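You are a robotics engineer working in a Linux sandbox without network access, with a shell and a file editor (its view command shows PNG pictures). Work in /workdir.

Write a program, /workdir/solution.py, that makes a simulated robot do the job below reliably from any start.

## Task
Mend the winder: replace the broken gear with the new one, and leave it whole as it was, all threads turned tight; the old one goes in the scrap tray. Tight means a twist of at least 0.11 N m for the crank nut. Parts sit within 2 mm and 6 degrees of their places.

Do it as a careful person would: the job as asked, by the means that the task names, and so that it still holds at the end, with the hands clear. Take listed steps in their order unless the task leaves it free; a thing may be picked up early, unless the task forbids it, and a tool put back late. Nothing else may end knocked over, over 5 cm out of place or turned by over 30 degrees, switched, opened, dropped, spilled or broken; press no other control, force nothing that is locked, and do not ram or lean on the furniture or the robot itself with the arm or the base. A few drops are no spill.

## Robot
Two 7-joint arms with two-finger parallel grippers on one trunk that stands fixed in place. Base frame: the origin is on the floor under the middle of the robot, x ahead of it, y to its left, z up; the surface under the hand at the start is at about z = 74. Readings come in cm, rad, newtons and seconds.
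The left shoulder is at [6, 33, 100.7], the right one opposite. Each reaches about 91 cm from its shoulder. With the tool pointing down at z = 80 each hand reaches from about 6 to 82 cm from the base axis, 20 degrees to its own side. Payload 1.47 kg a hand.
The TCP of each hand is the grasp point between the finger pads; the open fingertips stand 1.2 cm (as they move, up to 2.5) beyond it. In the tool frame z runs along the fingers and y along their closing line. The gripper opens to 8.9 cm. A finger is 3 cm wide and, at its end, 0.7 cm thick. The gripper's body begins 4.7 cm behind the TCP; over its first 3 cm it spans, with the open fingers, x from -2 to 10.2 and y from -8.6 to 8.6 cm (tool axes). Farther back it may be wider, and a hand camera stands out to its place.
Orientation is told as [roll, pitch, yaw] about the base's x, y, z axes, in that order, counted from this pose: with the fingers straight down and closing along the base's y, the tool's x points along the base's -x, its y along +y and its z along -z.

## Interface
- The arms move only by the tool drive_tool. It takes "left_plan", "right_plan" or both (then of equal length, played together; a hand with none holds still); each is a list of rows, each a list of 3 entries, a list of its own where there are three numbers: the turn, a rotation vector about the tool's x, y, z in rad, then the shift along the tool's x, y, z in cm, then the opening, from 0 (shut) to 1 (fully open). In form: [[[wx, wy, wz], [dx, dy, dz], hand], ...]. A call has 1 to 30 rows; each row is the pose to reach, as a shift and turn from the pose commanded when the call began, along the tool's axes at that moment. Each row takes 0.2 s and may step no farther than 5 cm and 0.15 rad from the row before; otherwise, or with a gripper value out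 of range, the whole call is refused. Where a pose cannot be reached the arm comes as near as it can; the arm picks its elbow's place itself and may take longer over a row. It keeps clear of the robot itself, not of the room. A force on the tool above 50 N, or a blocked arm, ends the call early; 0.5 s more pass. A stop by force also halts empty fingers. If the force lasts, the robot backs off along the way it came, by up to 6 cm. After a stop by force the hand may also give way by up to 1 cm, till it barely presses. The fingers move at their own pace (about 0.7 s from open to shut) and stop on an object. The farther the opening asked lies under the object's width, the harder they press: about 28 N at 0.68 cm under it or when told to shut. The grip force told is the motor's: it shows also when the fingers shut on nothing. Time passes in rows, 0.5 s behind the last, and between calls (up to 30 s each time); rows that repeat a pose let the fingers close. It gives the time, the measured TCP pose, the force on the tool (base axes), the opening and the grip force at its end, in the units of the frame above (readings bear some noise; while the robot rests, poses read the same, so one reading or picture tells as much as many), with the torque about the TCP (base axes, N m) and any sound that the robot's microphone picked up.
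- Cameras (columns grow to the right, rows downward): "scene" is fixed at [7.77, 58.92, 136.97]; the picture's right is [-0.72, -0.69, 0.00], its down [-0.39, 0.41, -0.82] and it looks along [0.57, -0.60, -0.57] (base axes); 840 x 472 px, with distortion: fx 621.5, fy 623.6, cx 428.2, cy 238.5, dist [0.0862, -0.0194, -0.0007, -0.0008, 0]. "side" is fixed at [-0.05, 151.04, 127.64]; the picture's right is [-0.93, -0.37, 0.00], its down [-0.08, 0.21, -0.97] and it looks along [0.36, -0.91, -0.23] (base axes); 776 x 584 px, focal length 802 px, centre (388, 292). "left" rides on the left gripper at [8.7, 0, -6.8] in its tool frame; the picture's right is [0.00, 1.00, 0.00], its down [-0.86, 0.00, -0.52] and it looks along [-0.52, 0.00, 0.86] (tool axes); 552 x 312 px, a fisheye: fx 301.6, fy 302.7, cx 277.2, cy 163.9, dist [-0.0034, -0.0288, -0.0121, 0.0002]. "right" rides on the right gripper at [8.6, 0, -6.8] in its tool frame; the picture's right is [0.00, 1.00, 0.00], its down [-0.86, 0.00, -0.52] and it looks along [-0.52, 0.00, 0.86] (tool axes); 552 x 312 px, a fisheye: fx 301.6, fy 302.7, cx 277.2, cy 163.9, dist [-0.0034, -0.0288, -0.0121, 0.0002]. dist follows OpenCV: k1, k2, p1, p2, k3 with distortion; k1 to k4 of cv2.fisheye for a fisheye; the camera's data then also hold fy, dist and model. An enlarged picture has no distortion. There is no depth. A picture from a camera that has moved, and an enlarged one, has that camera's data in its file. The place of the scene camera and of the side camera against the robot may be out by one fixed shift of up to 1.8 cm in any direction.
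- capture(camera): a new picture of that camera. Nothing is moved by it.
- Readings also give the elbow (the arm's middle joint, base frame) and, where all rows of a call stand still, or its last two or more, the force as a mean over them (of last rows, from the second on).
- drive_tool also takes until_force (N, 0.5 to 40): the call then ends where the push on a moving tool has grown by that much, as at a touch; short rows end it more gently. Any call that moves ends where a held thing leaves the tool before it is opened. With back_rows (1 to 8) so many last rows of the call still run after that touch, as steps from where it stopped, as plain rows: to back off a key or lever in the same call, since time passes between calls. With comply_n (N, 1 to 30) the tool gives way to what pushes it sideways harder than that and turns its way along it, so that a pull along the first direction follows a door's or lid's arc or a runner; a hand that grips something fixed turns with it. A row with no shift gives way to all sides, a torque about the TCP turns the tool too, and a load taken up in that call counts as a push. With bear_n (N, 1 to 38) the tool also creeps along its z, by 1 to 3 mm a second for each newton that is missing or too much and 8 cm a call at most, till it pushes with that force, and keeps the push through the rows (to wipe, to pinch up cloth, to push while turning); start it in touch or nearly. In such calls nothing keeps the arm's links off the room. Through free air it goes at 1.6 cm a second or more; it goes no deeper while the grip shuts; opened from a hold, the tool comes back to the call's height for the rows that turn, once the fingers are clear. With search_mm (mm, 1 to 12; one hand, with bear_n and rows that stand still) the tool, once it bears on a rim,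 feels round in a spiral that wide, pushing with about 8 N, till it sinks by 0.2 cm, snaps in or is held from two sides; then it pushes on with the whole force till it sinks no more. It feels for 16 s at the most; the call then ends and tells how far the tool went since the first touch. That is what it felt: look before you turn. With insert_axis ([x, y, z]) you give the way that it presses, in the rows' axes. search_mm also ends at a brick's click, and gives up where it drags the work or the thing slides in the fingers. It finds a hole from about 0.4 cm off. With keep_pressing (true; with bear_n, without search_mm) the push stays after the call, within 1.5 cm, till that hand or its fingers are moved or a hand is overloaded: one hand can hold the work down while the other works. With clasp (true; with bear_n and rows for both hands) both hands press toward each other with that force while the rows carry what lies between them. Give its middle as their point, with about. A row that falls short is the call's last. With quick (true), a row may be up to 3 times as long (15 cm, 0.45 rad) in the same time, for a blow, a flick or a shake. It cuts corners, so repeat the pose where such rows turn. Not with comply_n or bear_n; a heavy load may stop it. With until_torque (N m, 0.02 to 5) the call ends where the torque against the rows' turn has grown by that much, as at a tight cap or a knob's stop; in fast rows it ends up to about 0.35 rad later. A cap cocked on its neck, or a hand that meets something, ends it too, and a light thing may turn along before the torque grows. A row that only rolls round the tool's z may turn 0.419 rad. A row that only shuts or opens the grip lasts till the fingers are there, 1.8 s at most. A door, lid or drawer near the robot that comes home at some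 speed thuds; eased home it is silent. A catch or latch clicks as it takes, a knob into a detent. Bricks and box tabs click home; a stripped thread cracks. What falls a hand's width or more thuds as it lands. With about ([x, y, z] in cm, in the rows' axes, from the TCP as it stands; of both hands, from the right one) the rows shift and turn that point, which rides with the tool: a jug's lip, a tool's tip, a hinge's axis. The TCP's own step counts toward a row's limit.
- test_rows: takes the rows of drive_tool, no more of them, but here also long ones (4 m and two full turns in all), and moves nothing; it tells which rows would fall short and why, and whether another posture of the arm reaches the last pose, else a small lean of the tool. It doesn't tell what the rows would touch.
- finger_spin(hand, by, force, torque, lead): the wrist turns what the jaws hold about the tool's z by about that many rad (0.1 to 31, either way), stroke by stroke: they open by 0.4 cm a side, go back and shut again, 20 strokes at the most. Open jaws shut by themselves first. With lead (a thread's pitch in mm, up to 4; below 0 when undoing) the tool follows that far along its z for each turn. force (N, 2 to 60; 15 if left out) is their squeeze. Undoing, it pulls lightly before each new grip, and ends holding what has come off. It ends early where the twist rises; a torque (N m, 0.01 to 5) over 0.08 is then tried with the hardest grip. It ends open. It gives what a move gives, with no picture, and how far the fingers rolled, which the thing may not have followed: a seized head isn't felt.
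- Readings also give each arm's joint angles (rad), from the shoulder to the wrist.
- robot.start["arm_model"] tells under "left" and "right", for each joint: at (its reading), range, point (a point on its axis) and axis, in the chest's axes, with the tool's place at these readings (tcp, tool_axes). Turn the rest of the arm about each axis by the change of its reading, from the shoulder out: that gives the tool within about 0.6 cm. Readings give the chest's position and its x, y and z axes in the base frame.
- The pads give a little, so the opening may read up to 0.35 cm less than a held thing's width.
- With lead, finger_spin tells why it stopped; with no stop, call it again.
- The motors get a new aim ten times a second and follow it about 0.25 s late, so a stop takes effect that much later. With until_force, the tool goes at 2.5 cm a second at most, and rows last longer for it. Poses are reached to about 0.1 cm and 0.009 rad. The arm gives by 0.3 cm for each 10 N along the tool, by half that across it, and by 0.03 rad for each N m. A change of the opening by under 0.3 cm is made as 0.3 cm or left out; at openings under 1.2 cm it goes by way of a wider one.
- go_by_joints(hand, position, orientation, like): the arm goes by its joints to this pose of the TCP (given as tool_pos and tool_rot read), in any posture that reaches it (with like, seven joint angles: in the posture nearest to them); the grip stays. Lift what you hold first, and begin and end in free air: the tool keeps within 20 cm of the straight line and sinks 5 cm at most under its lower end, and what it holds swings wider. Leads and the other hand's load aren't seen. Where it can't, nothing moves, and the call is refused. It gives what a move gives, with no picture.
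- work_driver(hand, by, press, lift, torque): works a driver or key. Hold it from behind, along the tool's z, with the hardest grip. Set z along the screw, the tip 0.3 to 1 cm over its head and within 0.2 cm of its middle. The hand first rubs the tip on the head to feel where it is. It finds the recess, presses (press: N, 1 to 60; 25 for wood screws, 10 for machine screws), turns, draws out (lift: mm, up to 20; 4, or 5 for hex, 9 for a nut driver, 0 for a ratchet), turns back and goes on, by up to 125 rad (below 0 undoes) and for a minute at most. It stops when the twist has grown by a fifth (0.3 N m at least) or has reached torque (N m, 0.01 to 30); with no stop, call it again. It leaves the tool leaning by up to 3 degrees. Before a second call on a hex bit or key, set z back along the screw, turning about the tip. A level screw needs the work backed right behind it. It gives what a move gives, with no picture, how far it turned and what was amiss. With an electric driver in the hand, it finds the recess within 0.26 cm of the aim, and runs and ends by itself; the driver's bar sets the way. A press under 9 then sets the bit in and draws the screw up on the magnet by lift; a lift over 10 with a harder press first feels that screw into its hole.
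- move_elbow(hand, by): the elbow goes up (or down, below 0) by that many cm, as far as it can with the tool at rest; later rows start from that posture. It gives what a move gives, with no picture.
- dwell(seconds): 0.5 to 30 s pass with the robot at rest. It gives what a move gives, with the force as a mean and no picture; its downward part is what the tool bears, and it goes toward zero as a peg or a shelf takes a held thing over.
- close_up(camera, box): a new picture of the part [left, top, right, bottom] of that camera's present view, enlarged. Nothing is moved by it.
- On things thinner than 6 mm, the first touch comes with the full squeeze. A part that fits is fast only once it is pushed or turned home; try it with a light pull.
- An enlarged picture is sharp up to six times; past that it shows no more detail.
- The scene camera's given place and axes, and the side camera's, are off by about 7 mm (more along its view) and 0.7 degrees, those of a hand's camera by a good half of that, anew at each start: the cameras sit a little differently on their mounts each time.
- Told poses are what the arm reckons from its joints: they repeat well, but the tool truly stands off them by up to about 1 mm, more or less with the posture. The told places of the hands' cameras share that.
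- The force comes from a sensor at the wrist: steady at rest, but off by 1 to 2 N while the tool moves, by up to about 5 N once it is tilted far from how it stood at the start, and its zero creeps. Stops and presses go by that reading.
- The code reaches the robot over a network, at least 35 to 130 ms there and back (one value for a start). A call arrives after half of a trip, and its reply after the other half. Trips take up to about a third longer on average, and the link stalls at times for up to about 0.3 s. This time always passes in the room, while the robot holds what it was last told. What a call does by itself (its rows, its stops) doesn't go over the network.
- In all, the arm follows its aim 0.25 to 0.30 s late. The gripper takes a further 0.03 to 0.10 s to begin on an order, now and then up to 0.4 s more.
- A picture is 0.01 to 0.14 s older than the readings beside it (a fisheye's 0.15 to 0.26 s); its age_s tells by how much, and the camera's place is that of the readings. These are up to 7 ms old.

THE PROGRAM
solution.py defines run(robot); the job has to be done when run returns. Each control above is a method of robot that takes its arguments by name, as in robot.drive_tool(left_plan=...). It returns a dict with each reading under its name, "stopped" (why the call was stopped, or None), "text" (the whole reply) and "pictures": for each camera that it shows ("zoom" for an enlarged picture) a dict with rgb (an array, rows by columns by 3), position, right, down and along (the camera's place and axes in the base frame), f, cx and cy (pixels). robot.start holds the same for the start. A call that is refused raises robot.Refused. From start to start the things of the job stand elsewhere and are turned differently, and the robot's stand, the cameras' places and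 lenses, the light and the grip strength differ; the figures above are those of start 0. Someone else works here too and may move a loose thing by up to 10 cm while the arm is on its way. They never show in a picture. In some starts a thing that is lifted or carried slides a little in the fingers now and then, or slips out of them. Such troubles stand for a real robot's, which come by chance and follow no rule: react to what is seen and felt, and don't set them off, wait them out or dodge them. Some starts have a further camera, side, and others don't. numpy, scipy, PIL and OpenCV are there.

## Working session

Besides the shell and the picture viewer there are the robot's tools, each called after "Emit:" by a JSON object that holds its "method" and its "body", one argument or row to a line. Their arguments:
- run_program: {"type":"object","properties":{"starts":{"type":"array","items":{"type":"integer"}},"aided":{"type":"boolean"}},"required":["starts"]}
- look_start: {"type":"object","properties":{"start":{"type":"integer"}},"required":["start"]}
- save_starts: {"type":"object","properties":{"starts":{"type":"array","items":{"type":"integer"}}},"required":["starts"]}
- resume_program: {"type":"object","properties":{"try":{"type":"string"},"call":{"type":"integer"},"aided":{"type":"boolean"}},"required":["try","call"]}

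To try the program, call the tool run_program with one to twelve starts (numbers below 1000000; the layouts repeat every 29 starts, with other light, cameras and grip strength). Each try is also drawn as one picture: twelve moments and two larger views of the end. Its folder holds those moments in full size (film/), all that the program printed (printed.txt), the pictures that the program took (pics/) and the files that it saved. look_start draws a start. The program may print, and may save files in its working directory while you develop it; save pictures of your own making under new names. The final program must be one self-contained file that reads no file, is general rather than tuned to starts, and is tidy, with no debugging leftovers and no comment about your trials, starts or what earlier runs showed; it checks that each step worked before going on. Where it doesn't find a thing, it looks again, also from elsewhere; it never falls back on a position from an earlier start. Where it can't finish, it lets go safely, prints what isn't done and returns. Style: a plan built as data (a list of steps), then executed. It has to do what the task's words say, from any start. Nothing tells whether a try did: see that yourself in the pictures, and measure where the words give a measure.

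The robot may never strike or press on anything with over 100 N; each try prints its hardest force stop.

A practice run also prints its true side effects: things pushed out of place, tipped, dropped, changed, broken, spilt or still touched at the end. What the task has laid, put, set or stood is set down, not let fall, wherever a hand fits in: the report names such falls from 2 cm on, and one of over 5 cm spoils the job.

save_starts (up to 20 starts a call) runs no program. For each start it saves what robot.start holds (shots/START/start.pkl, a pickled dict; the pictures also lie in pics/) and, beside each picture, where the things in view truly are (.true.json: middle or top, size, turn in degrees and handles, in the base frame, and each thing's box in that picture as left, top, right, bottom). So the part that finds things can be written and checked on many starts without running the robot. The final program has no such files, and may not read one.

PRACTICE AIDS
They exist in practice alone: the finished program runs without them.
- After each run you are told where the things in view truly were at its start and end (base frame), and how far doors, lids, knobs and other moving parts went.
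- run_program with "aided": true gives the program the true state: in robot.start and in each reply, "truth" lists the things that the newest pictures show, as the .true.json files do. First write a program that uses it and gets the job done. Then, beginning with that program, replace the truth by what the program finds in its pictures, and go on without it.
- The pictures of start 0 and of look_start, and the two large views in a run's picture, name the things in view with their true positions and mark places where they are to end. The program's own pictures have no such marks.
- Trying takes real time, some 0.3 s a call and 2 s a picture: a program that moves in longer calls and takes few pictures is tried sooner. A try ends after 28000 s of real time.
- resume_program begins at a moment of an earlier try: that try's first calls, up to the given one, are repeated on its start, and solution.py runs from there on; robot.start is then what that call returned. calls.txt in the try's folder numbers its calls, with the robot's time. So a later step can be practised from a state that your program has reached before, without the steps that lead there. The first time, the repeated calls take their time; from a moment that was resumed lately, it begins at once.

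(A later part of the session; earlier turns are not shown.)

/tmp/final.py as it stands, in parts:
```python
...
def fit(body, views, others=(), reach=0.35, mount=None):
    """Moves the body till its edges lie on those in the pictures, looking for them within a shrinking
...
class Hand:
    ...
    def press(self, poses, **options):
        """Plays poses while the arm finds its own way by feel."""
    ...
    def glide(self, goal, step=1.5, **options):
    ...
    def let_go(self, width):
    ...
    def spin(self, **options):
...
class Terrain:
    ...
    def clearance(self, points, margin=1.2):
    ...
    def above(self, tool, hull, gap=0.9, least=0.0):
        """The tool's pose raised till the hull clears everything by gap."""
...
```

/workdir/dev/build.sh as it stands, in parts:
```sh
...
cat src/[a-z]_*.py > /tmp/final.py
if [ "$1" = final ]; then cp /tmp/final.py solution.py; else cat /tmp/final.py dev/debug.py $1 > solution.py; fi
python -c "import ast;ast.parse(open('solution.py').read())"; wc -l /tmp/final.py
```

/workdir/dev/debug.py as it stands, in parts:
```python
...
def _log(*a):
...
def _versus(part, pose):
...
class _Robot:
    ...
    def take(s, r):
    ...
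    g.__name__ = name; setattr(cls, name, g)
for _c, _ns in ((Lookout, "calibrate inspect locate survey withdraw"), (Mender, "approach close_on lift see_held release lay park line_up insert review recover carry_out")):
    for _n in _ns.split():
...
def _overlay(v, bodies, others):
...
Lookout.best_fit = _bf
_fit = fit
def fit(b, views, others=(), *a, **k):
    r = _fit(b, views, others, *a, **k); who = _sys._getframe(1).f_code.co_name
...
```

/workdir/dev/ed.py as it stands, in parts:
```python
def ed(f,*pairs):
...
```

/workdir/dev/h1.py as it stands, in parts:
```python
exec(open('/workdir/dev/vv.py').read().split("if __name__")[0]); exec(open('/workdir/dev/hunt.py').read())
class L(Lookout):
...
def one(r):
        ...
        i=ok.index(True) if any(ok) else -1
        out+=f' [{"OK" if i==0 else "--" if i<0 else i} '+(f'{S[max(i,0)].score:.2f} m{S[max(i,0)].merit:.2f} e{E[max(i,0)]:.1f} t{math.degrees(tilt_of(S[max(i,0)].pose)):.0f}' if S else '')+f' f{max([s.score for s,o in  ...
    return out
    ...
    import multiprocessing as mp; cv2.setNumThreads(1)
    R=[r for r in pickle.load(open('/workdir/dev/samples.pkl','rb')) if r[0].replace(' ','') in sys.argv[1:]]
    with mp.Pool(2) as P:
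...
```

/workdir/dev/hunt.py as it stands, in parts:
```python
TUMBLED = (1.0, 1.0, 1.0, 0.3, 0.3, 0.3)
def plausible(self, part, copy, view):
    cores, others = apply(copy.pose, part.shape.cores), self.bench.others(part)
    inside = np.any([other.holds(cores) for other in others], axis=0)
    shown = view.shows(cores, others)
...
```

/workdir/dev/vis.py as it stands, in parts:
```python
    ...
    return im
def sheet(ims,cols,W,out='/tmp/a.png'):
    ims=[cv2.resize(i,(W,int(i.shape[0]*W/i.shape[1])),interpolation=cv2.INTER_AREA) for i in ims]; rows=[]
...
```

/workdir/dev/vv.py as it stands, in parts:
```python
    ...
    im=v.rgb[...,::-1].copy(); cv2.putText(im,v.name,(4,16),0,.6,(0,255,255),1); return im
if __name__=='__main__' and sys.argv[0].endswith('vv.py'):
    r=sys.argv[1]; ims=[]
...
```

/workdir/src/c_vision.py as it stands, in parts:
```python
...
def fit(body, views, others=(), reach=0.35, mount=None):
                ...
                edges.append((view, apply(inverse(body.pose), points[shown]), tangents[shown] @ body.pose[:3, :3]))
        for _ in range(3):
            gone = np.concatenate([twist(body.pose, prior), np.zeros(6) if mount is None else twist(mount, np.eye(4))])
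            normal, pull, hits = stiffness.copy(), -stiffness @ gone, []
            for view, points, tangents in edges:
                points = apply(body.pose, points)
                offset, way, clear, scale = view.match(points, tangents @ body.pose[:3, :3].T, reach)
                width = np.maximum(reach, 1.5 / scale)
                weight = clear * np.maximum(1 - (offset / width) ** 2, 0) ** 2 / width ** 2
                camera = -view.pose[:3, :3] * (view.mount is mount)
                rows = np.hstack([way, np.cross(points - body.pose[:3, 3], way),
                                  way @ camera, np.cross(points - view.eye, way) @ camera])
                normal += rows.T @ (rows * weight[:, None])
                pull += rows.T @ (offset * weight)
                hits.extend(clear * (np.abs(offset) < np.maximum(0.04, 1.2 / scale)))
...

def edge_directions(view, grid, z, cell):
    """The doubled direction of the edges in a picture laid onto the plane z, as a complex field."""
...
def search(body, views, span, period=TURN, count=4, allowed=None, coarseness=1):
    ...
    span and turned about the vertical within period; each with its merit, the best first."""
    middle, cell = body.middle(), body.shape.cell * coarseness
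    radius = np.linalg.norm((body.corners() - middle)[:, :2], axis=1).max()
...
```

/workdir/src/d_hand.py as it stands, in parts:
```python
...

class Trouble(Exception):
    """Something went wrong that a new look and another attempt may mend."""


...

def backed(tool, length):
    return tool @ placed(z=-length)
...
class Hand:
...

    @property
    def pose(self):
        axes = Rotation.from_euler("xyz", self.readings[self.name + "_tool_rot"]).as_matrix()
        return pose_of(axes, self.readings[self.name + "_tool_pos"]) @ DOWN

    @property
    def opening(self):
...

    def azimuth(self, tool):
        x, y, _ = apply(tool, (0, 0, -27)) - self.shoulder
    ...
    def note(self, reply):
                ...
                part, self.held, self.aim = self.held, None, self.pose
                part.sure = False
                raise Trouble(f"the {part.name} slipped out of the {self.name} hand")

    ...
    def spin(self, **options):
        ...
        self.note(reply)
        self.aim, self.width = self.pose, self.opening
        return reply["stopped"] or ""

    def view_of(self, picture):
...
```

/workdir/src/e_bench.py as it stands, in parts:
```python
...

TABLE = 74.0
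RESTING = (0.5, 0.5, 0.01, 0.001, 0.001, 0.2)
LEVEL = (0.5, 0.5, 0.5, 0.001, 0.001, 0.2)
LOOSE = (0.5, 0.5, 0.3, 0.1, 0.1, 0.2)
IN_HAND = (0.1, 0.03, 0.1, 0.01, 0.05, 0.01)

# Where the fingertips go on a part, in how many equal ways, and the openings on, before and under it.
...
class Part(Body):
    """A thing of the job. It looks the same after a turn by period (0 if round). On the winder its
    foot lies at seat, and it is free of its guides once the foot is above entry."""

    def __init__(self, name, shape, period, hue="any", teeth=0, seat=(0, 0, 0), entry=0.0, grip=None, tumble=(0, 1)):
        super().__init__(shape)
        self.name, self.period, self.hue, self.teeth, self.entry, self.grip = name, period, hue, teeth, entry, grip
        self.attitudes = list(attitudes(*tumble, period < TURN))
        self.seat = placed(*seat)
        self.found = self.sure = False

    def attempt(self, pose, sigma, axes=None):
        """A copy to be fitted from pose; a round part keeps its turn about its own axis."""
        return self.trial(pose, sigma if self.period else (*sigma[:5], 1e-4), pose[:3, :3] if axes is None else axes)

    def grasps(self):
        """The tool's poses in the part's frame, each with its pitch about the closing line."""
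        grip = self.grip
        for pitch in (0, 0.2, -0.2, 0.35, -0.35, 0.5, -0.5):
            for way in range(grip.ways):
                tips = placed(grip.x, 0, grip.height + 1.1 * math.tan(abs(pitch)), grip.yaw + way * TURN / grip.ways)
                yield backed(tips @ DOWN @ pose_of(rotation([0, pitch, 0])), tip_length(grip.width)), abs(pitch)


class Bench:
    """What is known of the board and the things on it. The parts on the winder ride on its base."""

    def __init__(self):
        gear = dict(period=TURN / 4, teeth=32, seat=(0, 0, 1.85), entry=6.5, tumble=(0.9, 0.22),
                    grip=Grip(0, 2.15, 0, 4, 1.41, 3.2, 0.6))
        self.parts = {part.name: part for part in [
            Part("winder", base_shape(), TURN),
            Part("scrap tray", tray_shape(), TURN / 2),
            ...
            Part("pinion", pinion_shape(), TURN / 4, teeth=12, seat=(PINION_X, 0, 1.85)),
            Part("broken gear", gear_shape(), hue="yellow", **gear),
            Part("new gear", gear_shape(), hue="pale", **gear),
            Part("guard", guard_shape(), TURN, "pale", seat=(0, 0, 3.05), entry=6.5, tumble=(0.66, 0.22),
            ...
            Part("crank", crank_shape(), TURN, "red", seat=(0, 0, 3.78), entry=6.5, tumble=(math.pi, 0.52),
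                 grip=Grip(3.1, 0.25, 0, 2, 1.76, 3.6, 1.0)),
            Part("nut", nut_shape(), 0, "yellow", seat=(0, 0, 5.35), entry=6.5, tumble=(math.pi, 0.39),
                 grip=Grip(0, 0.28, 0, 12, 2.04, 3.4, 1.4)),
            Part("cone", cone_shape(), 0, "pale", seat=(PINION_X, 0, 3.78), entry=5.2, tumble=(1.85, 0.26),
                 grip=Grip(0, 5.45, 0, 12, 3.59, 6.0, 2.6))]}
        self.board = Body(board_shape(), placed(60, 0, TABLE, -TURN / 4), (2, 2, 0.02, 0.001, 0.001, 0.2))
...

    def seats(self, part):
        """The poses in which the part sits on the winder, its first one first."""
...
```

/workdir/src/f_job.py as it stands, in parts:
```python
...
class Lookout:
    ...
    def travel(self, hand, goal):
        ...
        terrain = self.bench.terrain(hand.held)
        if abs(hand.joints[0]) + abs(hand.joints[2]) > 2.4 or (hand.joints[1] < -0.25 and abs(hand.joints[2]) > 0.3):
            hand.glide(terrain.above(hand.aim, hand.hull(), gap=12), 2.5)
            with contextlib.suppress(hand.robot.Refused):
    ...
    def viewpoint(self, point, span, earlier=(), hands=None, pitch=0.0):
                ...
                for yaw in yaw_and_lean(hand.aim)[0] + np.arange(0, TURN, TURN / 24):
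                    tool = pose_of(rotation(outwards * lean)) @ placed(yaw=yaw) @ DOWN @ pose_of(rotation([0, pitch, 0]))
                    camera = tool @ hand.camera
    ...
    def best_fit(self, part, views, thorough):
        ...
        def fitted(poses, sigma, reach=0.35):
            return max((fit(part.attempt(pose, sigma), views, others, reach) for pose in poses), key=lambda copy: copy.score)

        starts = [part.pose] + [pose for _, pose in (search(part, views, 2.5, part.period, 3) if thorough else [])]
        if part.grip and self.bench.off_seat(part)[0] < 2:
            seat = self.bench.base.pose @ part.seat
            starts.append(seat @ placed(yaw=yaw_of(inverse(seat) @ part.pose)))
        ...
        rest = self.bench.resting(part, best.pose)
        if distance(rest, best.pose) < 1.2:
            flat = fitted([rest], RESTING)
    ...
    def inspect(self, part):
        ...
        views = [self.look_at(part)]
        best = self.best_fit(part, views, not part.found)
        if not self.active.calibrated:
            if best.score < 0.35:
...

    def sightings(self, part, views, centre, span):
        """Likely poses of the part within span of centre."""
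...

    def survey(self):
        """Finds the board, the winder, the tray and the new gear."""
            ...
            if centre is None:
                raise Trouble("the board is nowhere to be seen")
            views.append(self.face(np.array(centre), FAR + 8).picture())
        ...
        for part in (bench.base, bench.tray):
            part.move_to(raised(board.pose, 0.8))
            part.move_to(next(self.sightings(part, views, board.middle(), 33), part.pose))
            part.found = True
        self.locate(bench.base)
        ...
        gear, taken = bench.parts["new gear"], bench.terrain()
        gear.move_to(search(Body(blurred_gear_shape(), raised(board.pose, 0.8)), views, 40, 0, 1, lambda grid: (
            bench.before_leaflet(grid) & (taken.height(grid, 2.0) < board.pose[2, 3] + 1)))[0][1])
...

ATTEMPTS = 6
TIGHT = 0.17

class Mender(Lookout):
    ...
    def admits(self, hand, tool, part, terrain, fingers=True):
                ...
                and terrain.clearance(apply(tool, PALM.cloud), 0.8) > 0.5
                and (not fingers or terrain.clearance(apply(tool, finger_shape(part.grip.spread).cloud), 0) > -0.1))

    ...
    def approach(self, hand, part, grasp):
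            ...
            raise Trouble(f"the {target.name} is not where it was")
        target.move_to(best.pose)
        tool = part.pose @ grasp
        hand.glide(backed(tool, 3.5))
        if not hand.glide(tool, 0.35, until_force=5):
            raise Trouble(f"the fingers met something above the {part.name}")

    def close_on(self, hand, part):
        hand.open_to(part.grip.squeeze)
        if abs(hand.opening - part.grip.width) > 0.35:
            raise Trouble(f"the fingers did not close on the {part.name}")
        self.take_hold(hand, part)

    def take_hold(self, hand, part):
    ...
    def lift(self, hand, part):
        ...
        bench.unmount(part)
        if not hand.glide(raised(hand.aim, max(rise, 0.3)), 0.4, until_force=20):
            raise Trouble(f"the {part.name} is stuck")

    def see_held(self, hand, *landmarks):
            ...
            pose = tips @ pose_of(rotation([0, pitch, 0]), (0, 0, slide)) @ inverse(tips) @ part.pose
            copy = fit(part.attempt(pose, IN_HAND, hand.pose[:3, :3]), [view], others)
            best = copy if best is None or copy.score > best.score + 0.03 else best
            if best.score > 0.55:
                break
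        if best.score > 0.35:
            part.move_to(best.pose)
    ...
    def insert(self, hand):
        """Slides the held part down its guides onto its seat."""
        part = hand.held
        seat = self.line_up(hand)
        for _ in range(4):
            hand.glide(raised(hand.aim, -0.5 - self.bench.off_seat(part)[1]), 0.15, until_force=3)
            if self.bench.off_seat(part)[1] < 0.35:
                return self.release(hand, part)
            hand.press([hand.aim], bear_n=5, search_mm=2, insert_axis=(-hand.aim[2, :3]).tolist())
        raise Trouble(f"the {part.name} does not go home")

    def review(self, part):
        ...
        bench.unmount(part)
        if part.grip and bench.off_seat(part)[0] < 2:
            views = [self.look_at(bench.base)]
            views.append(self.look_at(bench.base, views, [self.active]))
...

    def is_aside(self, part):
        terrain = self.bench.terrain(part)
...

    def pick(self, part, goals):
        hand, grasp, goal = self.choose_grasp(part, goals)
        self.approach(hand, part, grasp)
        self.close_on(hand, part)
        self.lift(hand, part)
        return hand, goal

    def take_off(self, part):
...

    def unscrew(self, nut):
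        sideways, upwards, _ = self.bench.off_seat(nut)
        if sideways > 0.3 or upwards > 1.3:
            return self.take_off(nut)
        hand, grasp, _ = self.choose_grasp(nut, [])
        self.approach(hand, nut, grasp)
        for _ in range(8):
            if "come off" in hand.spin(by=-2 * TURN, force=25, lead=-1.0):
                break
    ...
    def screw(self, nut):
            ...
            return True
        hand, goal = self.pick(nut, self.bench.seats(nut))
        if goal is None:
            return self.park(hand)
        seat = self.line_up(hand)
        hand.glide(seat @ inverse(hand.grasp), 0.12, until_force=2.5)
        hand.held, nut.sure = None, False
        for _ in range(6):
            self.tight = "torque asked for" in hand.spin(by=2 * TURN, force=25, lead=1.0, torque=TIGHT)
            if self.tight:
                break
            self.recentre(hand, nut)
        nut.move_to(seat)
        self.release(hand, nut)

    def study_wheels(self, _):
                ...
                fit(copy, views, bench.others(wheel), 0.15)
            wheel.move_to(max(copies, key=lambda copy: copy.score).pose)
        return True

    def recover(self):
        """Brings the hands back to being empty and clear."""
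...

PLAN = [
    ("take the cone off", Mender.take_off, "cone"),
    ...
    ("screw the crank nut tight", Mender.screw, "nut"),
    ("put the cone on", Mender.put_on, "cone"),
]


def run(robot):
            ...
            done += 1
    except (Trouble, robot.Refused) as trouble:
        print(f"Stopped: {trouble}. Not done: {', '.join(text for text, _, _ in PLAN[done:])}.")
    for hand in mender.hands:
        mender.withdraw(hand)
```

```bash
cd /workdir; cp -r src bak/src_025; cat > /tmp/e.py <<'E'
exec(open('/workdir/dev/ed.py').read())
ed('src/d_hand.py',
'''class Trouble(Exception):
    """Something went wrong that a new look and another attempt may mend."""
''','''class Failure(Exception):
    """The job cannot be finished."""


class Trouble(Exception):
    """Something went wrong that a new look and another attempt may mend."""
''',
'''                part.sure = False
                raise Trouble(f"the {part.name} slipped''','''                part.found = part.sure = False
                raise Trouble(f"the {part.name} slipped''',
'''        self.aim, self.width = self.pose, self.opening
        return reply["stopped"] or ""
''','''        self.aim, self.width = self.pose, self.opening
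        return reply["stopped"] or "", reply["fingers rolled"]
''',
'''    def azimuth(self, tool):''','''    @property
    def cramped(self):
        swing, lift, roll = self.joints[:3]
        return abs(swing) + abs(roll) > 2.4 or (lift < -0.25 and abs(roll) > 0.3)

    def azimuth(self, tool):''')
ed('src/e_bench.py',
'''IN_HAND = (0.1, 0.03, 0.1, 0.01, 0.05, 0.01)
''','''TUMBLED = (1.0, 1.0, 1.0, 0.3, 0.3, 0.3)
SHIFTED_IN_HAND = (0.1, 0.03, 0.1, 0.002, 0.002, 0.01)
TIPPED_IN_HAND = (0.1, 0.03, 0.1, 0.01, 0.05, 0.01)
''',
'''    """A thing of the job. It looks the same after a turn by period (0 if round). On the winder its
    foot lies at seat, and it is free of its guides once the foot is above entry."""

    def __init__(self, name, shape, period, hue="any", teeth=0, seat=(0, 0, 0), entry=0.0, grip=None, tumble=(0, 1)):
        super().__init__(shape)
        self.name, self.period, self.hue, self.teeth, self.entry, self.grip = name, period, hue, teeth, entry, grip
        self.attitudes = list(attitudes(*tumble, period < TURN))
        self.seat = placed(*seat)
        self.found = self.sure = False
''','''    """A thing of the job. It looks the same after a turn by period (0 if round). On the winder its
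    foot lies at seat, and it is free of its guides once the foot is above entry. After a fall it may
    be tilted as far as tumble says; if it has toppled it is taken by its round waist."""

    def __init__(self, name, shape, period, hue="any", teeth=0, seat=(0, 0, 0), entry=0.0, tumble=(0, 1),
                 grip=None, waist=None):
        super().__init__(shape)
        self.name, self.period, self.hue, self.teeth = name, period, hue, teeth
        self.seat, self.entry = placed(*seat), entry
        self.attitudes = list(attitudes(*tumble, period < TURN))
        self.usual_grip, self.waist = grip, waist
        self.found = self.sure = False

    @property
    def toppled(self):
        return self.waist is not None and tilt_of(self.pose) > 0.9

    @property
    def grip(self):
        return self.waist if self.toppled else self.usual_grip
''',
'''tip_length(grip.width)), abs(pitch)
''','''tip_length(grip.width)), abs(pitch)

    def waist_grasps(self):
        """The tool's poses in the part's frame that close level across its waist, each with its drawbacks."""
        grip, (x, y, z) = self.waist, self.pose[:3, 2]
        middle, ways = apply(self.pose, (grip.x, 0, grip.height)), 2 if z > -0.95 else 8
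        for way, pitch, aside, depth in itertools.product(range(ways), np.arange(-0.5, 1.2, 0.2), (0, 0.6, -0.6), (1.0, 0.6, 0.3)):
            tool = placed(*middle, math.atan2(y, x) + way * TURN / ways) @ leaning(pitch)
            yield (inverse(self.pose) @ tool @ placed(aside, 0, depth - tip_length(grip.width)),
                   pitch ** 2 + 0.5 * abs(aside) - 1.5 * depth)
''',
'''backed(tips @ DOWN @ pose_of(rotation([0, pitch, 0])), ''','''backed(tips @ leaning(pitch), ''',
'''grip=Grip(3.1, 0.25, 0, 2, 1.76, 3.6, 1.0)),''','''grip=Grip(3.1, 0.25, 0, 2, 1.76, 3.6, 1.0), waist=Grip(3.9, 2.9, 0, 2, 1.5, 3.0, 0.7)),''',
'''grip=Grip(0, 0.28, 0, 12, 2.04, 3.4, 1.4)),''','''grip=Grip(0, 0.28, 0, 12, 2.04, 3.4, 1.4), waist=Grip(0, 0.6, 0, 2, 2.04, 3.6, 1.4)),''',
'''grip=Grip(0, 5.45, 0, 12, 3.59, 6.0, 2.6))]}''','''grip=Grip(0, 5.45, 0, 12, 3.59, 6.0, 2.6), waist=Grip(0, 5.6, 0, 2, 3.75, 6.0, 2.6))]}''',
'''    def seats(self, part):''','''    def has_room(self, part, pose, terrain):
        """Whether the part could be at that pose without lying in the table or in another thing."""
        copy = part.trial(pose)
        cores, foot = apply(pose, part.shape.cores), copy.corners()[:, 2].min()
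        inside = sum(other.holds(cores) for other in self.others(part)) > 0
        return np.mean(inside) < 0.25 and foot > self.board.pose[2, 3] - 1.8

    def seats(self, part):''')
ed('src/d_hand.py','''def backed(tool, length):''','''def leaning(pitch):
    """The tool pointing down, but pitched about its closing line; above 0 that lifts its camera."""
    return DOWN @ pose_of(rotation([0, pitch, 0]))


def backed(tool, length):''')
s=open('/workdir/src/f_job.py').read()
a,b=s.index('    def sightings(self'),s.index('    def survey(self')
s=s[:a]+'''    def rough_poses(self, part, view, centre, span):
        """Poses in any attitude within span of centre that suit the picture's hues and edges, the best first."""
        bench, found = self.bench, []
        terrain, table, ticks = bench.terrain(part), bench.board.pose[2, 3], np.arange(-span, span + 0.1, 0.5)
        for lift, attitude in itertools.product((0, 2, 4) if part.grip else (0,), part.attitudes):
            guess = Body(BLURRED_GEAR if part.teeth else part.shape, attitude)
            guess.move_to(placed(*(centre - guess.middle())[:2], table + 0.8 + lift - guess.corners()[:, 2].min()) @ attitude)
            middle, size = guess.middle(), np.ptp(guess.corners(), axis=0).max()
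            grid = middle + np.dstack([*np.meshgrid(ticks, ticks), np.zeros((len(ticks),) * 2)])
            likely = ((view.share(part.hue, grid[:, :, None] + at_height(circle(0.2 * size, corners=12), 0)) > 0.3)
                      & (terrain.height(grid, size / 2) > table + lift - 0.5) & bench.before_leaflet(grid[..., :2]))
            if likely.any():
                low, high = grid[likely].min(axis=0), grid[likely].max(axis=0)
                guess.move_to(placed(*((low + high) / 2 - middle)) @ guess.pose)
                period = TURN if part.period == TURN or tilt_of(attitude) % math.pi else 0 if part.teeth else part.period
                found += search(guess, [view], (high - low).max() / 2 + 0.5, period, 2,
                                lambda cells: view.sample(likely.astype(np.float32), (cells - grid[0, 0, :2]) / 0.5) > 0,
                                1.8 if part.waist or part.name == "guard" else 1)
        return [pose for merit, pose in sorted(found, key=lambda entry: -entry[0])[:60] if merit > 0.2]

    def sightings(self, part, views, centre, span):
        """Copies of the part that fit the pictures in any attitude within span of centre, the best first."""
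        bench, others = self.bench, self.bench.others(part)

        def plausible(pose):
            cores = apply(pose, part.shape.cores)
            shown = [(view, cores[view.shows(cores, others)]) for view in views]
            return bench.has_room(part, pose) and max(len(p) > 5 and view.share(part.hue, p) for view, p in shown) > 0.3

        def fitted(pose, views):
            if not part.teeth:
                return fit(part.attempt(pose, TUMBLED), views, others, 0.6)
            pose = fit(Body(BLURRED_GEAR, pose, (*TUMBLED[:5], 1e-4), pose[:3, :3]), views, others, 0.6).pose
            return best_of(fit(part.attempt(pose @ placed(yaw=k * TURN / part.teeth / 3), TUMBLED), views, others) for k in range(3))

        copies = [fitted(pose, [view]) for view in views
                  for pose in itertools.islice(filter(plausible, self.rough_poses(part, view, centre, span)), 14)]
        if len(views) > 1:
            copies = [fit(part.attempt(copy.pose, TUMBLED), views, others, 0.9) for copy in copies if copy.score > 0.35]
            copies = [copy for copy in copies if not bench.is_sunken(part, copy.pose)]
        return sorted((copy for copy in copies if plausible(copy.pose)), key=lambda copy: -copy.score)

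    def look_over(self, point, span, width, earlier=(), hands=None):
        """A picture of a square of that width about a point."""
        hand = self.face(point, span, earlier, hands)
        hand.open_to(WIDEST)
        return hand.picture(point + at_height(square(width), 0))

    def examine(self, part):
        """Looks at the part from two sides to see how it lies; True if it is there."""
        if not part.grip or not self.active.calibrated:
            part.move_to(part.pose if part.grip else self.bench.resting(part, part.pose))
            if not self.inspect(part) or not part.grip:
                return part.score > 0.45
        views, middle, size = [], part.middle(), np.ptp(part.corners(), axis=0).max()
        for _ in range(2):
            views.append(self.look_over(middle, NEAR + 1 + 0.4 * size, size + 4, views, [self.active]))
        copies = self.sightings(part, views, middle, 3)
        if not copies or copies[0].score < 0.42:
            return False
        part.move_to(copies[0].pose)
        part.move_to(self.best_fit(part, views, bool(part.teeth)).pose)
        return True

    def hunt(self, part):
        """Looks for the part where it was last, then tile by tile over the table, and all that twice."""
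        last, board = part.pose.copy(), self.bench.board.pose
        here = np.append(part.middle()[:2], board[2, 3] + 2)
        tiles = apply(board, [(x, y, 2) for x in range(-45, 46, 18) for y in (8, -10, -28, -40)])
        seen = collections.defaultdict(list)
        for tile in 2 * [here, here, *sorted(tiles, key=lambda tile: np.linalg.norm(tile - here))]:
            part.found, views, tried = False, seen[tuple(tile)], []
            with contextlib.suppress(Trouble):
                views.append(self.look_over(tile, FAR - 2, 22, views[-2:]))
                for copy in self.sightings(part, views[-1:], tile, 10):
                    if copy.score > 0.38 and len(tried) < 2 and all(np.linalg.norm(copy.middle() - place) > 4 for place in tried):
                        tried.append(copy.middle())
                        part.move_to(copy.pose)
                        part.found = True
                        if self.examine(part):
                            return
        part.move_to(last)
        raise Failure(f"the {part.name} is nowhere to be seen")

    def locate(self, part):
        """Finds the part: where it was, or else anywhere on the table."""
        if not (part.found and self.inspect(part)):
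            self.hunt(part)
        part.sure = True

'''+s[b:]
open('/workdir/src/f_job.py','w').write(s)
E
python /tmp/e.py; grep -n "fingers rolled" runs/023_start3/calls.txt | head -2; grep -n "rolled" -r dev/*.py | head
```

```text
(no output)
```

```bash
cd /workdir; cat > /tmp/e.py <<'E'
exec(open('/workdir/dev/ed.py').read())
ed('src/c_vision.py',
'''body.middle(), body.shape.cell * coarseness''','''body.middle(), min(body.shape.cell * coarseness, max(body.shape.cell, 0.45))''',
'''def edge_directions(''','''def best_of(bodies):
    return max(bodies, key=lambda body: body.score)


def edge_directions(''')
ed('src/e_bench.py',
'''    def has_room(self, part, pose, terrain):
        """Whether the part could be at that pose without lying in the table or in another thing."""
        copy = part.trial(pose)
        cores, foot = apply(pose, part.shape.cores), copy.corners()[:, 2].min()
        inside = sum(other.holds(cores) for other in self.others(part)) > 0
        return np.mean(inside) < 0.25 and foot > self.board.pose[2, 3] - 1.8
''','''    def has_room(self, part, pose):
        """Whether the part could be about at that pose without lying in the table or in another thing."""
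        cores = apply(pose, part.shape.cores)
        inside = sum(other.holds(cores) for other in self.others(part)) > 0
        return np.mean(inside) < 0.25 and cores[:, 2].min() > self.board.pose[2, 3] - 1.5

    def is_sunken(self, part, pose):
        """Whether the part, lying level at that pose, would reach into what bears it."""
        copy = part.trial(pose)
        gap = copy.corners()[:, 2].min() - self.terrain(part).height(copy.middle())
        return abs(pose[2, 2]) > 0.97 and -0.7 < gap < -0.2
''',
'''TABLE = 74.0
''','''TABLE = 74.0
BLURRED_GEAR = blurred_gear_shape()
''')
ed('src/f_job.py',
'''                period = TURN if part.period == TURN or tilt_of(attitude) % math.pi else 0 if part.teeth else part.period
''','''                period = TURN if tilt_of(attitude) % math.pi else 0 if part.teeth else part.period
''',
'''(cells - grid[0, 0, :2]) / 0.5) > 0,
                                1.8 if part.waist or part.name == "guard" else 1)''','''(cells - grid[0, 0, :2]) / 0.5) > 0, 1.8)''',
'''        if not part.grip or not self.active.calibrated:
            part.move_to(part.pose if part.grip else self.bench.resting(part, part.pose))
            if not self.inspect(part) or not part.grip:
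                return part.score > 0.45
''','''        if not part.grip:
            part.move_to(self.bench.resting(part, part.pose))
            return self.inspect(part)
        if not (self.active.calibrated or self.calibrate(self.active, part)):
            return False
''',
'''        if abs(hand.joints[0]) + abs(hand.joints[2]) > 2.4 or (hand.joints[1] < -0.25 and abs(hand.joints[2]) > 0.3):
''','''        if hand.cramped and not hand.held:
''',
'''@ placed(yaw=yaw) @ DOWN @ pose_of(rotation([0, pitch, 0]))''','''@ placed(yaw=yaw) @ leaning(pitch)''',
'''            return max((fit(part.attempt(pose, sigma), views, others, reach) for pose in poses), key=lambda copy: copy.score)''',
'''            return best_of(fit(part.attempt(pose, sigma), views, others, reach) for pose in poses)''',
'''        if part.grip and self.bench.off_seat(part)[0] < 2:
            seat =''','''        if part.grip and self.bench.off_seat(part)[0] < 2 and tilt_of(part.pose) < 0.35:
            seat =''',
'''        if distance(rest, best.pose) < 1.2:''','''        if distance(rest, best.pose) < 1.2 and tilt_of(best.pose) < 0.35:''',
'''        best = self.best_fit(part, views, not part.found)
        if not self.active.calibrated:''','''        best = self.best_fit(part, views, False)
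        if not self.active.calibrated:''',
'''            part.move_to(raised(board.pose, 0.8))
            part.move_to(next(self.sightings(part, views, board.middle(), 33), part.pose))
''','''            part.move_to(raised(board.pose, 0.8))
            part.move_to(bench.resting(part, search(part, views, 35, part.period, 1, bench.before_leaflet)[0][1]))
''',
'''Body(blurred_gear_shape(), raised''','''Body(BLURRED_GEAR, raised''',
'''raise Trouble("the board is nowhere''','''raise Failure("the board is nowhere''',
'TIGHT = 0.17','TIGHT = 0.2',
'''finger_shape(part.grip.spread).cloud), 0) > -0.1))''','''finger_shape(part.grip.spread).cloud), 0) > 0.05))''',
'''        target.move_to(best.pose)
        tool = part.pose @ grasp
        hand.glide(backed(tool, 3.5))
        if not hand.glide(tool, 0.35, until_force=5):
''','''        if tilt_of(target.pose) < 0.1 or distance(best.pose, target.pose) > 1:
            target.move_to(best.pose)
        tool = part.pose @ grasp
        hand.glide(backed(tool, 3.5))
        if not hand.glide(tool, 0.35, until_force=5) and distance(hand.pose, tool) > 0.25:
''',
'''        if not hand.glide(raised(hand.aim, max(rise, 0.3)), 0.4, until_force=20):
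''','''        start = hand.aim
        if not hand.glide(raised(start, max(rise, 0.3)), 0.4, until_force=9):
            hand.glide(start, 0.2)
            self.release(hand, part)
            bench.base.sure = False
''',
'''            copy = fit(part.attempt(pose, IN_HAND, hand.pose[:3, :3]), [view], others)
            best = copy if best is None or copy.score > best.score + 0.03 else best
            if best.score > 0.55:
                break
''','''            for sigma in (SHIFTED_IN_HAND, TIPPED_IN_HAND):
                copy = fit(part.attempt(pose, sigma, hand.pose[:3, :3]), [view], others)
                best = copy if best is None or copy.score > best.score + 0.06 else best
            if best.score > 0.55:
                break
''',
'''        seat = self.line_up(hand)
        for _ in range(4):
            hand.glide(raised(hand.aim, -0.5 - self.bench.off_seat(part)[1]), 0.15, until_force=3)
            if self.bench.off_seat(part)[1] < 0.35:
                return self.release(hand, part)
            hand.press([hand.aim], bear_n=5, search_mm=2, insert_axis=(-hand.aim[2, :3]).tolist())
        raise Trouble(f"the {part.name} does not go home")
''','''        for _ in range(3):
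            self.line_up(hand)
            for by_feel in (False, True, True):
                if by_feel:
                    hand.press([hand.aim], bear_n=5, search_mm=2, insert_axis=(-hand.aim[2, :3]).tolist())
                hand.glide(raised(hand.aim, -0.5 - self.bench.off_seat(part)[1]), 0.15, until_force=3)
                if self.bench.off_seat(part)[1] < 0.35:
                    return self.release(hand, part)
            self.lift(hand, part)
            if not part.period:
                hand.grasp = hand.grasp @ placed(yaw=TURN / 12)
        raise Trouble(f"the {part.name} does not go home")
''',
'''"""Slides the held part down its guides onto its seat."""''','''"""Slides the held part down its guides onto its seat. The turn of a round part's socket is found by trying."""''',
'''        if part.grip and bench.off_seat(part)[0] < 2:
            views =''','''        if part.found and part.grip and bench.off_seat(part)[0] < 2:
            views =''',
'''    def is_aside(self, part):''','''    def tipping(self, hand, grasp, part):
        """The ways to hold a toppled part over the ground at z = 0 so that it comes to rest upright or on its side."""
        hull, side = hand.hull(part.grip.spread), min(tilt_of(part.pose), 1.85) if tilt_of(part.pose) < 2.2 else TURN / 4
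        for lean in np.arange(-0.5, 1.4, 0.1):
            pose = leaning(lean) @ inverse(grasp)
            tilt, foot = tilt_of(pose), apply(pose, part.shape.cloud)[:, 2].min()
            drop = max(0, foot + 0.1 - apply(leaning(lean), hull)[:, 2].min())
            rocking = min(tilt, abs(tilt - side))
            if rocking < 0.3 and drop < 0.9:
                yield (20 * (tilt > 0.3) + 6 * rocking + 2 * drop + 0.5 * lean ** 2,
                       placed(*-part.trial(pose).middle()[:2], drop - foot) @ pose)

    def stand_up(self, part):
        """Tips a toppled part upright on a free spot, or at least onto its side, from where it then can be."""
        terrain, options = self.bench.terrain(part), []
        for hand in self.hands:
            for grasp, drawback in part.waist_grasps():
                if self.admits(hand, part.pose @ grasp, part, terrain):
                    options += [(drawback + cost + (hand is not self.active), hand, grasp, pose)
                                for cost, pose in self.tipping(hand, grasp, part)]
        spots = list(itertools.islice(self.bench.spots(part), 120))
        for _, hand, grasp, pose in sorted(options, key=lambda option: option[0]):
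            for spot, turn in itertools.product(spots, (0, 0.4, -0.4)):
                middle = part.trial(spot).middle()
                x, y, _ = hand.shoulder - middle
                goal = placed(*middle[:2], spot[2, 3], math.atan2(y, x) + turn) @ pose
                if (terrain.clearance(apply(goal, part.shape.cloud), 2.0) > -0.05
                        and self.admits(hand, goal @ inverse(grasp), part, terrain)):
                    self.take(hand, part, grasp)
                    self.lay(hand, goal)
                    part.found = False
                    return
        raise Trouble(f"no hand can stand the {part.name} up")

    def is_aside(self, part):''',
'''    def pick(self, part, goals):
        hand, grasp, goal = self.choose_grasp(part, goals)
        self.approach(hand, part, grasp)
        self.close_on(hand, part)
        self.lift(hand, part)
        return hand, goal
''','''    def pick(self, part, goals):
        hand, grasp, goal = self.choose_grasp(part, goals)
        self.take(hand, part, grasp)
        return hand, goal
''',
'''    def close_on(self, hand, part):
        hand.open_to(part.grip.squeeze)
        if abs(hand.opening - part.grip.width) > 0.35:
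            raise Trouble(f"the fingers did not close on the {part.name}")
        self.take_hold(hand, part)
''','''    def take(self, hand, part, grasp):
        self.approach(hand, part, grasp)
        hand.open_to(part.grip.squeeze)
        if abs(hand.opening - part.grip.width) > 0.35:
            raise Trouble(f"the fingers did not close on the {part.name}")
        self.take_hold(hand, part)
        self.lift(hand, part)
''',
'''    def unscrew(self, nut):
        sideways, upwards, _ = self.bench.off_seat(nut)
        if sideways > 0.3 or upwards > 1.3:
            return self.take_off(nut)
''','''    def on_stud(self, nut):
        sideways, upwards, tilt = self.bench.off_seat(nut)
        return sideways < 0.3 and upwards < 0.8 and tilt < 0.2

    def unscrew(self, nut):
        if not self.on_stud(nut):
            return self.take_off(nut)
''',
'''force=25, lead=-1.0):''','''force=25, lead=-1.0)[0]:''',
'''        hand, goal = self.pick(nut, self.bench.seats(nut))
        if goal is None:
            return self.park(hand)
        seat = self.line_up(hand)
        hand.glide(seat @ inverse(hand.grasp), 0.12, until_force=2.5)
        hand.held, nut.sure = None, False
        for _ in range(6):
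            self.tight = "torque asked for" in hand.spin(by=2 * TURN, force=25, lead=1.0, torque=TIGHT)
            if self.tight:
                break
            self.recentre(hand, nut)
        nut.move_to(seat)
''','''        if self.on_stud(nut):
            hand, grasp, _ = self.choose_grasp(nut, [])
            self.approach(hand, nut, grasp)
        else:
            hand, goal = self.pick(nut, self.bench.seats(nut))
            if goal is None:
                return self.park(hand)
            hand.glide(self.line_up(hand) @ inverse(hand.grasp), 0.12, until_force=2.5)
        hand.held, nut.sure = None, False
        for _ in range(7):
            stop, rolled = hand.spin(by=2 * TURN, force=25, lead=1.0, torque=TIGHT)
            self.tight = "torque asked for" in stop and abs(rolled) < 0.6
            if self.tight:
                break
            self.recentre(hand, nut)
        nut.move_to(self.bench.seats(nut)[0])
''',
'''            wheel.move_to(max(copies, key=lambda copy: copy.score).pose)
        return True
''','''            wheel.move_to(best_of(copies).pose)
        return True

    def turn_back(self, crank):
        """Turns the wheels by the cone till the crank points the way it did."""
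        bench, parts = self.bench, self.bench.parts
        cone, crank.sure = parts["cone"], False
        for part in (cone, crank):
            self.review(part)
            if part not in bench.base.riders:
                raise Failure(f"the {part.name} has left its seat")
        error = yaw_of(inverse(bench.base.pose) @ crank.pose)
        if abs(error) < 0.06:
            return True
        turn = placed(yaw=np.clip(error * parts["new gear"].teeth / parts["pinion"].teeth, -1, 1))
        hand, grasp, _ = self.choose_grasp(cone, [cone.pose @ inverse(turn)])
        self.approach(hand, cone, grasp)
        hand.open_to(cone.grip.squeeze)
        hand.glide(cone.pose @ inverse(turn) @ inverse(cone.pose) @ hand.aim)
        crank.move_to(crank.pose @ placed(yaw=-yaw_of(turn) * parts["pinion"].teeth / parts["new gear"].teeth))
        self.release(hand, cone)
''')
s=open('/workdir/src/f_job.py').read()
a,b=s.index('    def recover(self'),s.index('PLAN = [')
s=s[:a]+'''    def set_down(self, hand):
        """Lowers the held part onto whatever is under it, and lets it go."""
        part = hand.held
        hand.glide(raised(hand.aim, self.bench.board.pose[2, 3] - 0.5 - part.corners()[:, 2].min()), 0.2, until_force=3)
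        self.release(hand, part)
        part.found = False

    def recover(self, part):
        """Brings the working hand back to being empty and clear of the part."""
        hand, part.sure = self.active, False
        with contextlib.suppress(Trouble):
            if hand.held:
                self.lift(hand, hand.held)
                self.park(hand)
        with contextlib.suppress(Trouble):
            if hand.held:
                self.set_down(hand)
        with contextlib.suppress(Trouble):
            hand.let_go(max(hand.width, part.grip.spread if part.grip else 0))
            hand.glide(self.bench.terrain().above(hand.aim, hand.hull(), least=0 if part.found else 6), 1.0)

    def carry_out(self, action, name):
        """Repeats a step's action till a look shows that it is done."""
        part = self.bench.parts[name]
        for _ in range(ATTEMPTS):
            try:
                self.review(part)
                if part.toppled:
                    self.stand_up(part)
                elif action(self, part):
                    return
            except Trouble as trouble:
                print(f"{trouble}; looking again")
                self.recover(part)
        raise Failure(f"no attempt with the {name} worked")

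    def finish(self):
        """Leaves the hands empty and away from the work."""
        for hand in self.hands:
            with contextlib.suppress(Trouble):
                if hand.held:
                    self.set_down(hand)
            with contextlib.suppress(Trouble):
                self.withdraw(hand)


'''+s[b:]
open('/workdir/src/f_job.py','w').write(s)
ed('src/f_job.py','ATTEMPTS = 6','ATTEMPTS = 12',
'''    ("put the cone on", Mender.put_on, "cone"),
''','''    ("put the cone on", Mender.put_on, "cone"),
    ("see that the crank points as it did", Mender.turn_back, "crank"),
''',
'''    except (Trouble, robot.Refused) as trouble:
        print(f"Stopped: {trouble}. Not done: {', '.join(text for text, _, _ in PLAN[done:])}.")
    for hand in mender.hands:
        mender.withdraw(hand)''','''    except (Failure, Trouble, robot.Refused) as reason:
        print(f"Stopped: {reason}. Not done: {', '.join(text for text, _, _ in PLAN[done:])}.")
    mender.finish()''')
ed('dev/debug.py','"calibrate inspect locate survey withdraw"','"calibrate inspect locate survey withdraw hunt examine"','"approach close_on lift','"approach stand_up set_down lift',
'''_fit = fit
''','''_sightings = Lookout.sightings
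def _sg(self, part, views, *a):
    t0 = _time.process_time(); S = _sightings(self, part, views, *a)
    _log(f"sight {part.name} v{[getattr(x, 'n', 0) for x in views]} {a[0]} {_time.process_time() - t0:.0f}s " + (f"{S[0].score:.2f} {_desc(S[0].pose)}{_versus(part, S[0].pose)} next " + " ".join(f"{s.score:.2f}/t{math.degrees(tilt_of(s.pose)):.0f}" for s in S[1:] if distance(s.pose, S[0].pose) > 0.6 or abs(tilt_of(s.pose) - tilt_of(S[0].pose)) > 0.3)[:40] if S else "nothing"))
    if S: cv2.imwrite(f"o{getattr(views[-1], 'n', 0):03d}_sight.jpg", _overlay(views[-1], S[:1], self.bench.others(part)))
    return S
Lookout.sightings = _sg
_fit = fit
''')
E
python /tmp/e.py; dev/build.sh
cat > dev/h2.py <<'E'
exec(open('/workdir/dev/vv.py').read().split("if __name__")[0])
class L(Lookout):
    def __init__(s,b): s.bench=b
MID={'new gear':(0,0,1.64),'broken gear':(0,0,1.64)}
def one(r):
    name,st,n1,n2,c,t,tilt,_=r; out=f's{st} z{t[2]:.1f} t{tilt}:'
    V=[load(f'25.{st}',n) for n in (n1,n2)]; b=V[0].bench; p=b.parts[name]; b.unmount(p); t0=time.process_time()
    if np.abs(t-c)[:2].max()>10: return out+' far'
    S=L(b).sightings(p,V,t+(0.7,-0.6,0),3); cc=Body(p.shape).corners(); mid=MID.get(name,(cc.min(0)+cc.max(0))/2)
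    E=[np.linalg.norm(apply(s.pose,mid)-t) for s in S]; ok=[e<1.2 and abs(math.degrees(tilt_of(s.pose))-tilt)<12 for e,s in zip(E,S)]
    i=ok.index(True) if any(ok) else -1
    return out+f' {"OK" if i==0 else "--" if i<0 else i} '+(f'{S[max(i,0)].score:.2f} e{E[max(i,0)]:.1f} t{math.degrees(tilt_of(S[max(i,0)].pose)):.0f}' if S else '')+f' f{max([s.score for s,o in zip(S,ok) if not o]+[0]):.2f} {time.process_time()-t0:.0f}s'
if __name__=='__main__':
    import multiprocessing as mp; cv2.setNumThreads(1)
    R=[r for r in pickle.load(open('/workdir/dev/samples.pkl','rb')) if r[0].replace(' ','') in sys.argv[1:]]
    with mp.Pool(2) as P:
        for r,o in zip(R,P.imap(one,R)): print(r[0][:6],o,flush=True)
E
OMP_NUM_THREADS=1 timeout 570 python dev/h2.py nut crank newgear
```

```text
1694 /tmp/final.py
crank s9 z76.9 t0: -- 0.56 e2.7 t102 f0.56 28s
crank s10 z75.9 t92: 5 0.49 e1.0 t97 f0.59 28s
crank s11 z76.9 t0: OK 0.87 e0.2 t0 f0.37 13s
crank s12 z76.9 t0: OK 0.79 e0.2 t1 f0.43 12s
crank s13 z76.9 t0: OK 0.80 e0.1 t0 f0.40 29s
crank s14 z75.9 t92: 2 0.52 e1.2 t87 f0.52 29s
crank s15 z81.2 t26: OK 0.75 e0.2 t26 f0.33 28s
crank s16 z75.9 t92: 1 0.60 e0.2 t91 f0.63 26s
crank s17 z81.2 t11: OK 0.62 e0.1 t14 f0.51 26s
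crank s18 z76.9 t0: OK 0.85 e0.1 t2 f0.54 23s
new ge s9 z76.4 t0: --  f0.00 6s
new ge s10 z76.1 t6: OK 0.63 e0.1 t6 f0.00 7s
new ge s11 z77.5 t16: OK 0.61 e0.1 t16 f0.00 7s
new ge s12 z76.4 t0: --  f0.00 5s
new ge s13 z76.4 t0: OK 0.70 e0.1 t0 f0.00 5s
new ge s14 z76.4 t0: OK 0.50 e0.1 t1 f0.00 8s
new ge s15 z77.3 t12: OK 0.63 e0.0 t12 f0.23 9s
new ge s16 z77.0 t8: OK 0.70 e0.1 t8 f0.00 5s
new ge s17 z77.4 t14: OK 0.71 e0.0 t14 f0.00 7s
new ge s18 z76.4 t0: OK 0.65 e0.1 t1 f0.00 7s
nut s9 z79.0 t0: OK 0.70 e0.1 t2 f0.45 5s
nut s10 z75.5 t0: OK 0.76 e0.1 t1 f0.53 5s
nut s11 z75.5 t180: OK 0.72 e0.2 t178 f0.52 5s
nut s12 z75.5 t180: OK 0.69 e0.3 t179 f0.52 5s
nut s13 z79.0 t180: OK 0.58 e0.1 t178 f0.49 7s
nut s14 z81.5 t0: -- 0.36 e0.4 t137 f0.36 5s
nut s15 z79.0 t0: OK 0.72 e0.2 t1 f0.51 6s
nut s16 z75.8 t90: OK 0.68 e0.1 t93 f0.48 5s
nut s17 z81.5 t0: -- 0.31 e2.3 t30 f0.31 5s
nut s18 z75.5 t0: OK 0.79 e0.1 t3 f0.53 5s
```

```bash
cd /workdir; cat > /tmp/h3.py <<'E'
exec(open('/workdir/dev/h2.py').read().split("if __name__")[0])
R=pickle.load(open('/workdir/dev/samples.pkl','rb')); ims=[]
for r in R:
    name,st,n1,n2,c,t,tilt,_=r
    if (name,st) in [('crank',10),('crank',14),('crank',16),('new gear',9),('new gear',12),('crank',9)]:
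        for n in (n1,n2):
            v=load(f'25.{st}',n); q=v.project(t[None])[0].astype(int); w=110 if name=='crank' else 150
            im=cv2.copyMakeBorder(v.rgb[...,::-1].copy(),w,w,w,w,0)[q[1]:q[1]+2*w,q[0]:q[0]+2*w].copy(); im=cv2.resize(im,(300,300)); cv2.putText(im,f'{st} {v.d["hand"]} {np.linalg.norm(v.mount[:3,3]):.2f}',(4,16),0,.6,(0,255,255),1); ims.append(im)
cv2.imwrite('/tmp/a.png',np.vstack([np.hstack(ims[i:i+4]) for i in range(0,len(ims),4)]))
E
python /tmp/h3.py
```

```text
Traceback (most recent call last):
  File "/tmp/h3.py", line 1, in <module>
    exec(open('/workdir/dev/h2.py').read().split("if __name__")[0])
    ~~~~^^^^^^^^^^^^^^^^^^^^^^^^^^^^^^^^^^^^^^^^^^^^^^^^^^^^^^^^^^^
  File "<string>", line 1
    exec(open('/workdir/dev/vv.py').read().split("
                                                 ^
SyntaxError: unterminated string literal (detected at line 1)
```

View /tmp/a.png

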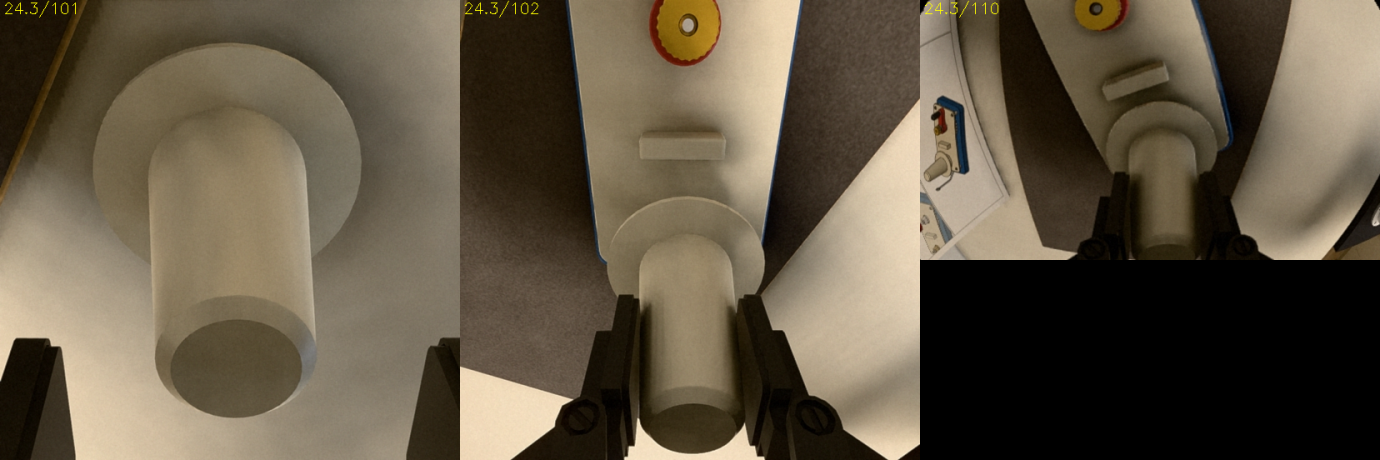

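```bash
cd /workdir; sed -i '1s/.*/exec(open("\/workdir\/dev\/vv.py").read().split("if __name__")[0])/' /tmp/h3.py; python /tmp/h3.py
```

```text
(no output)
```

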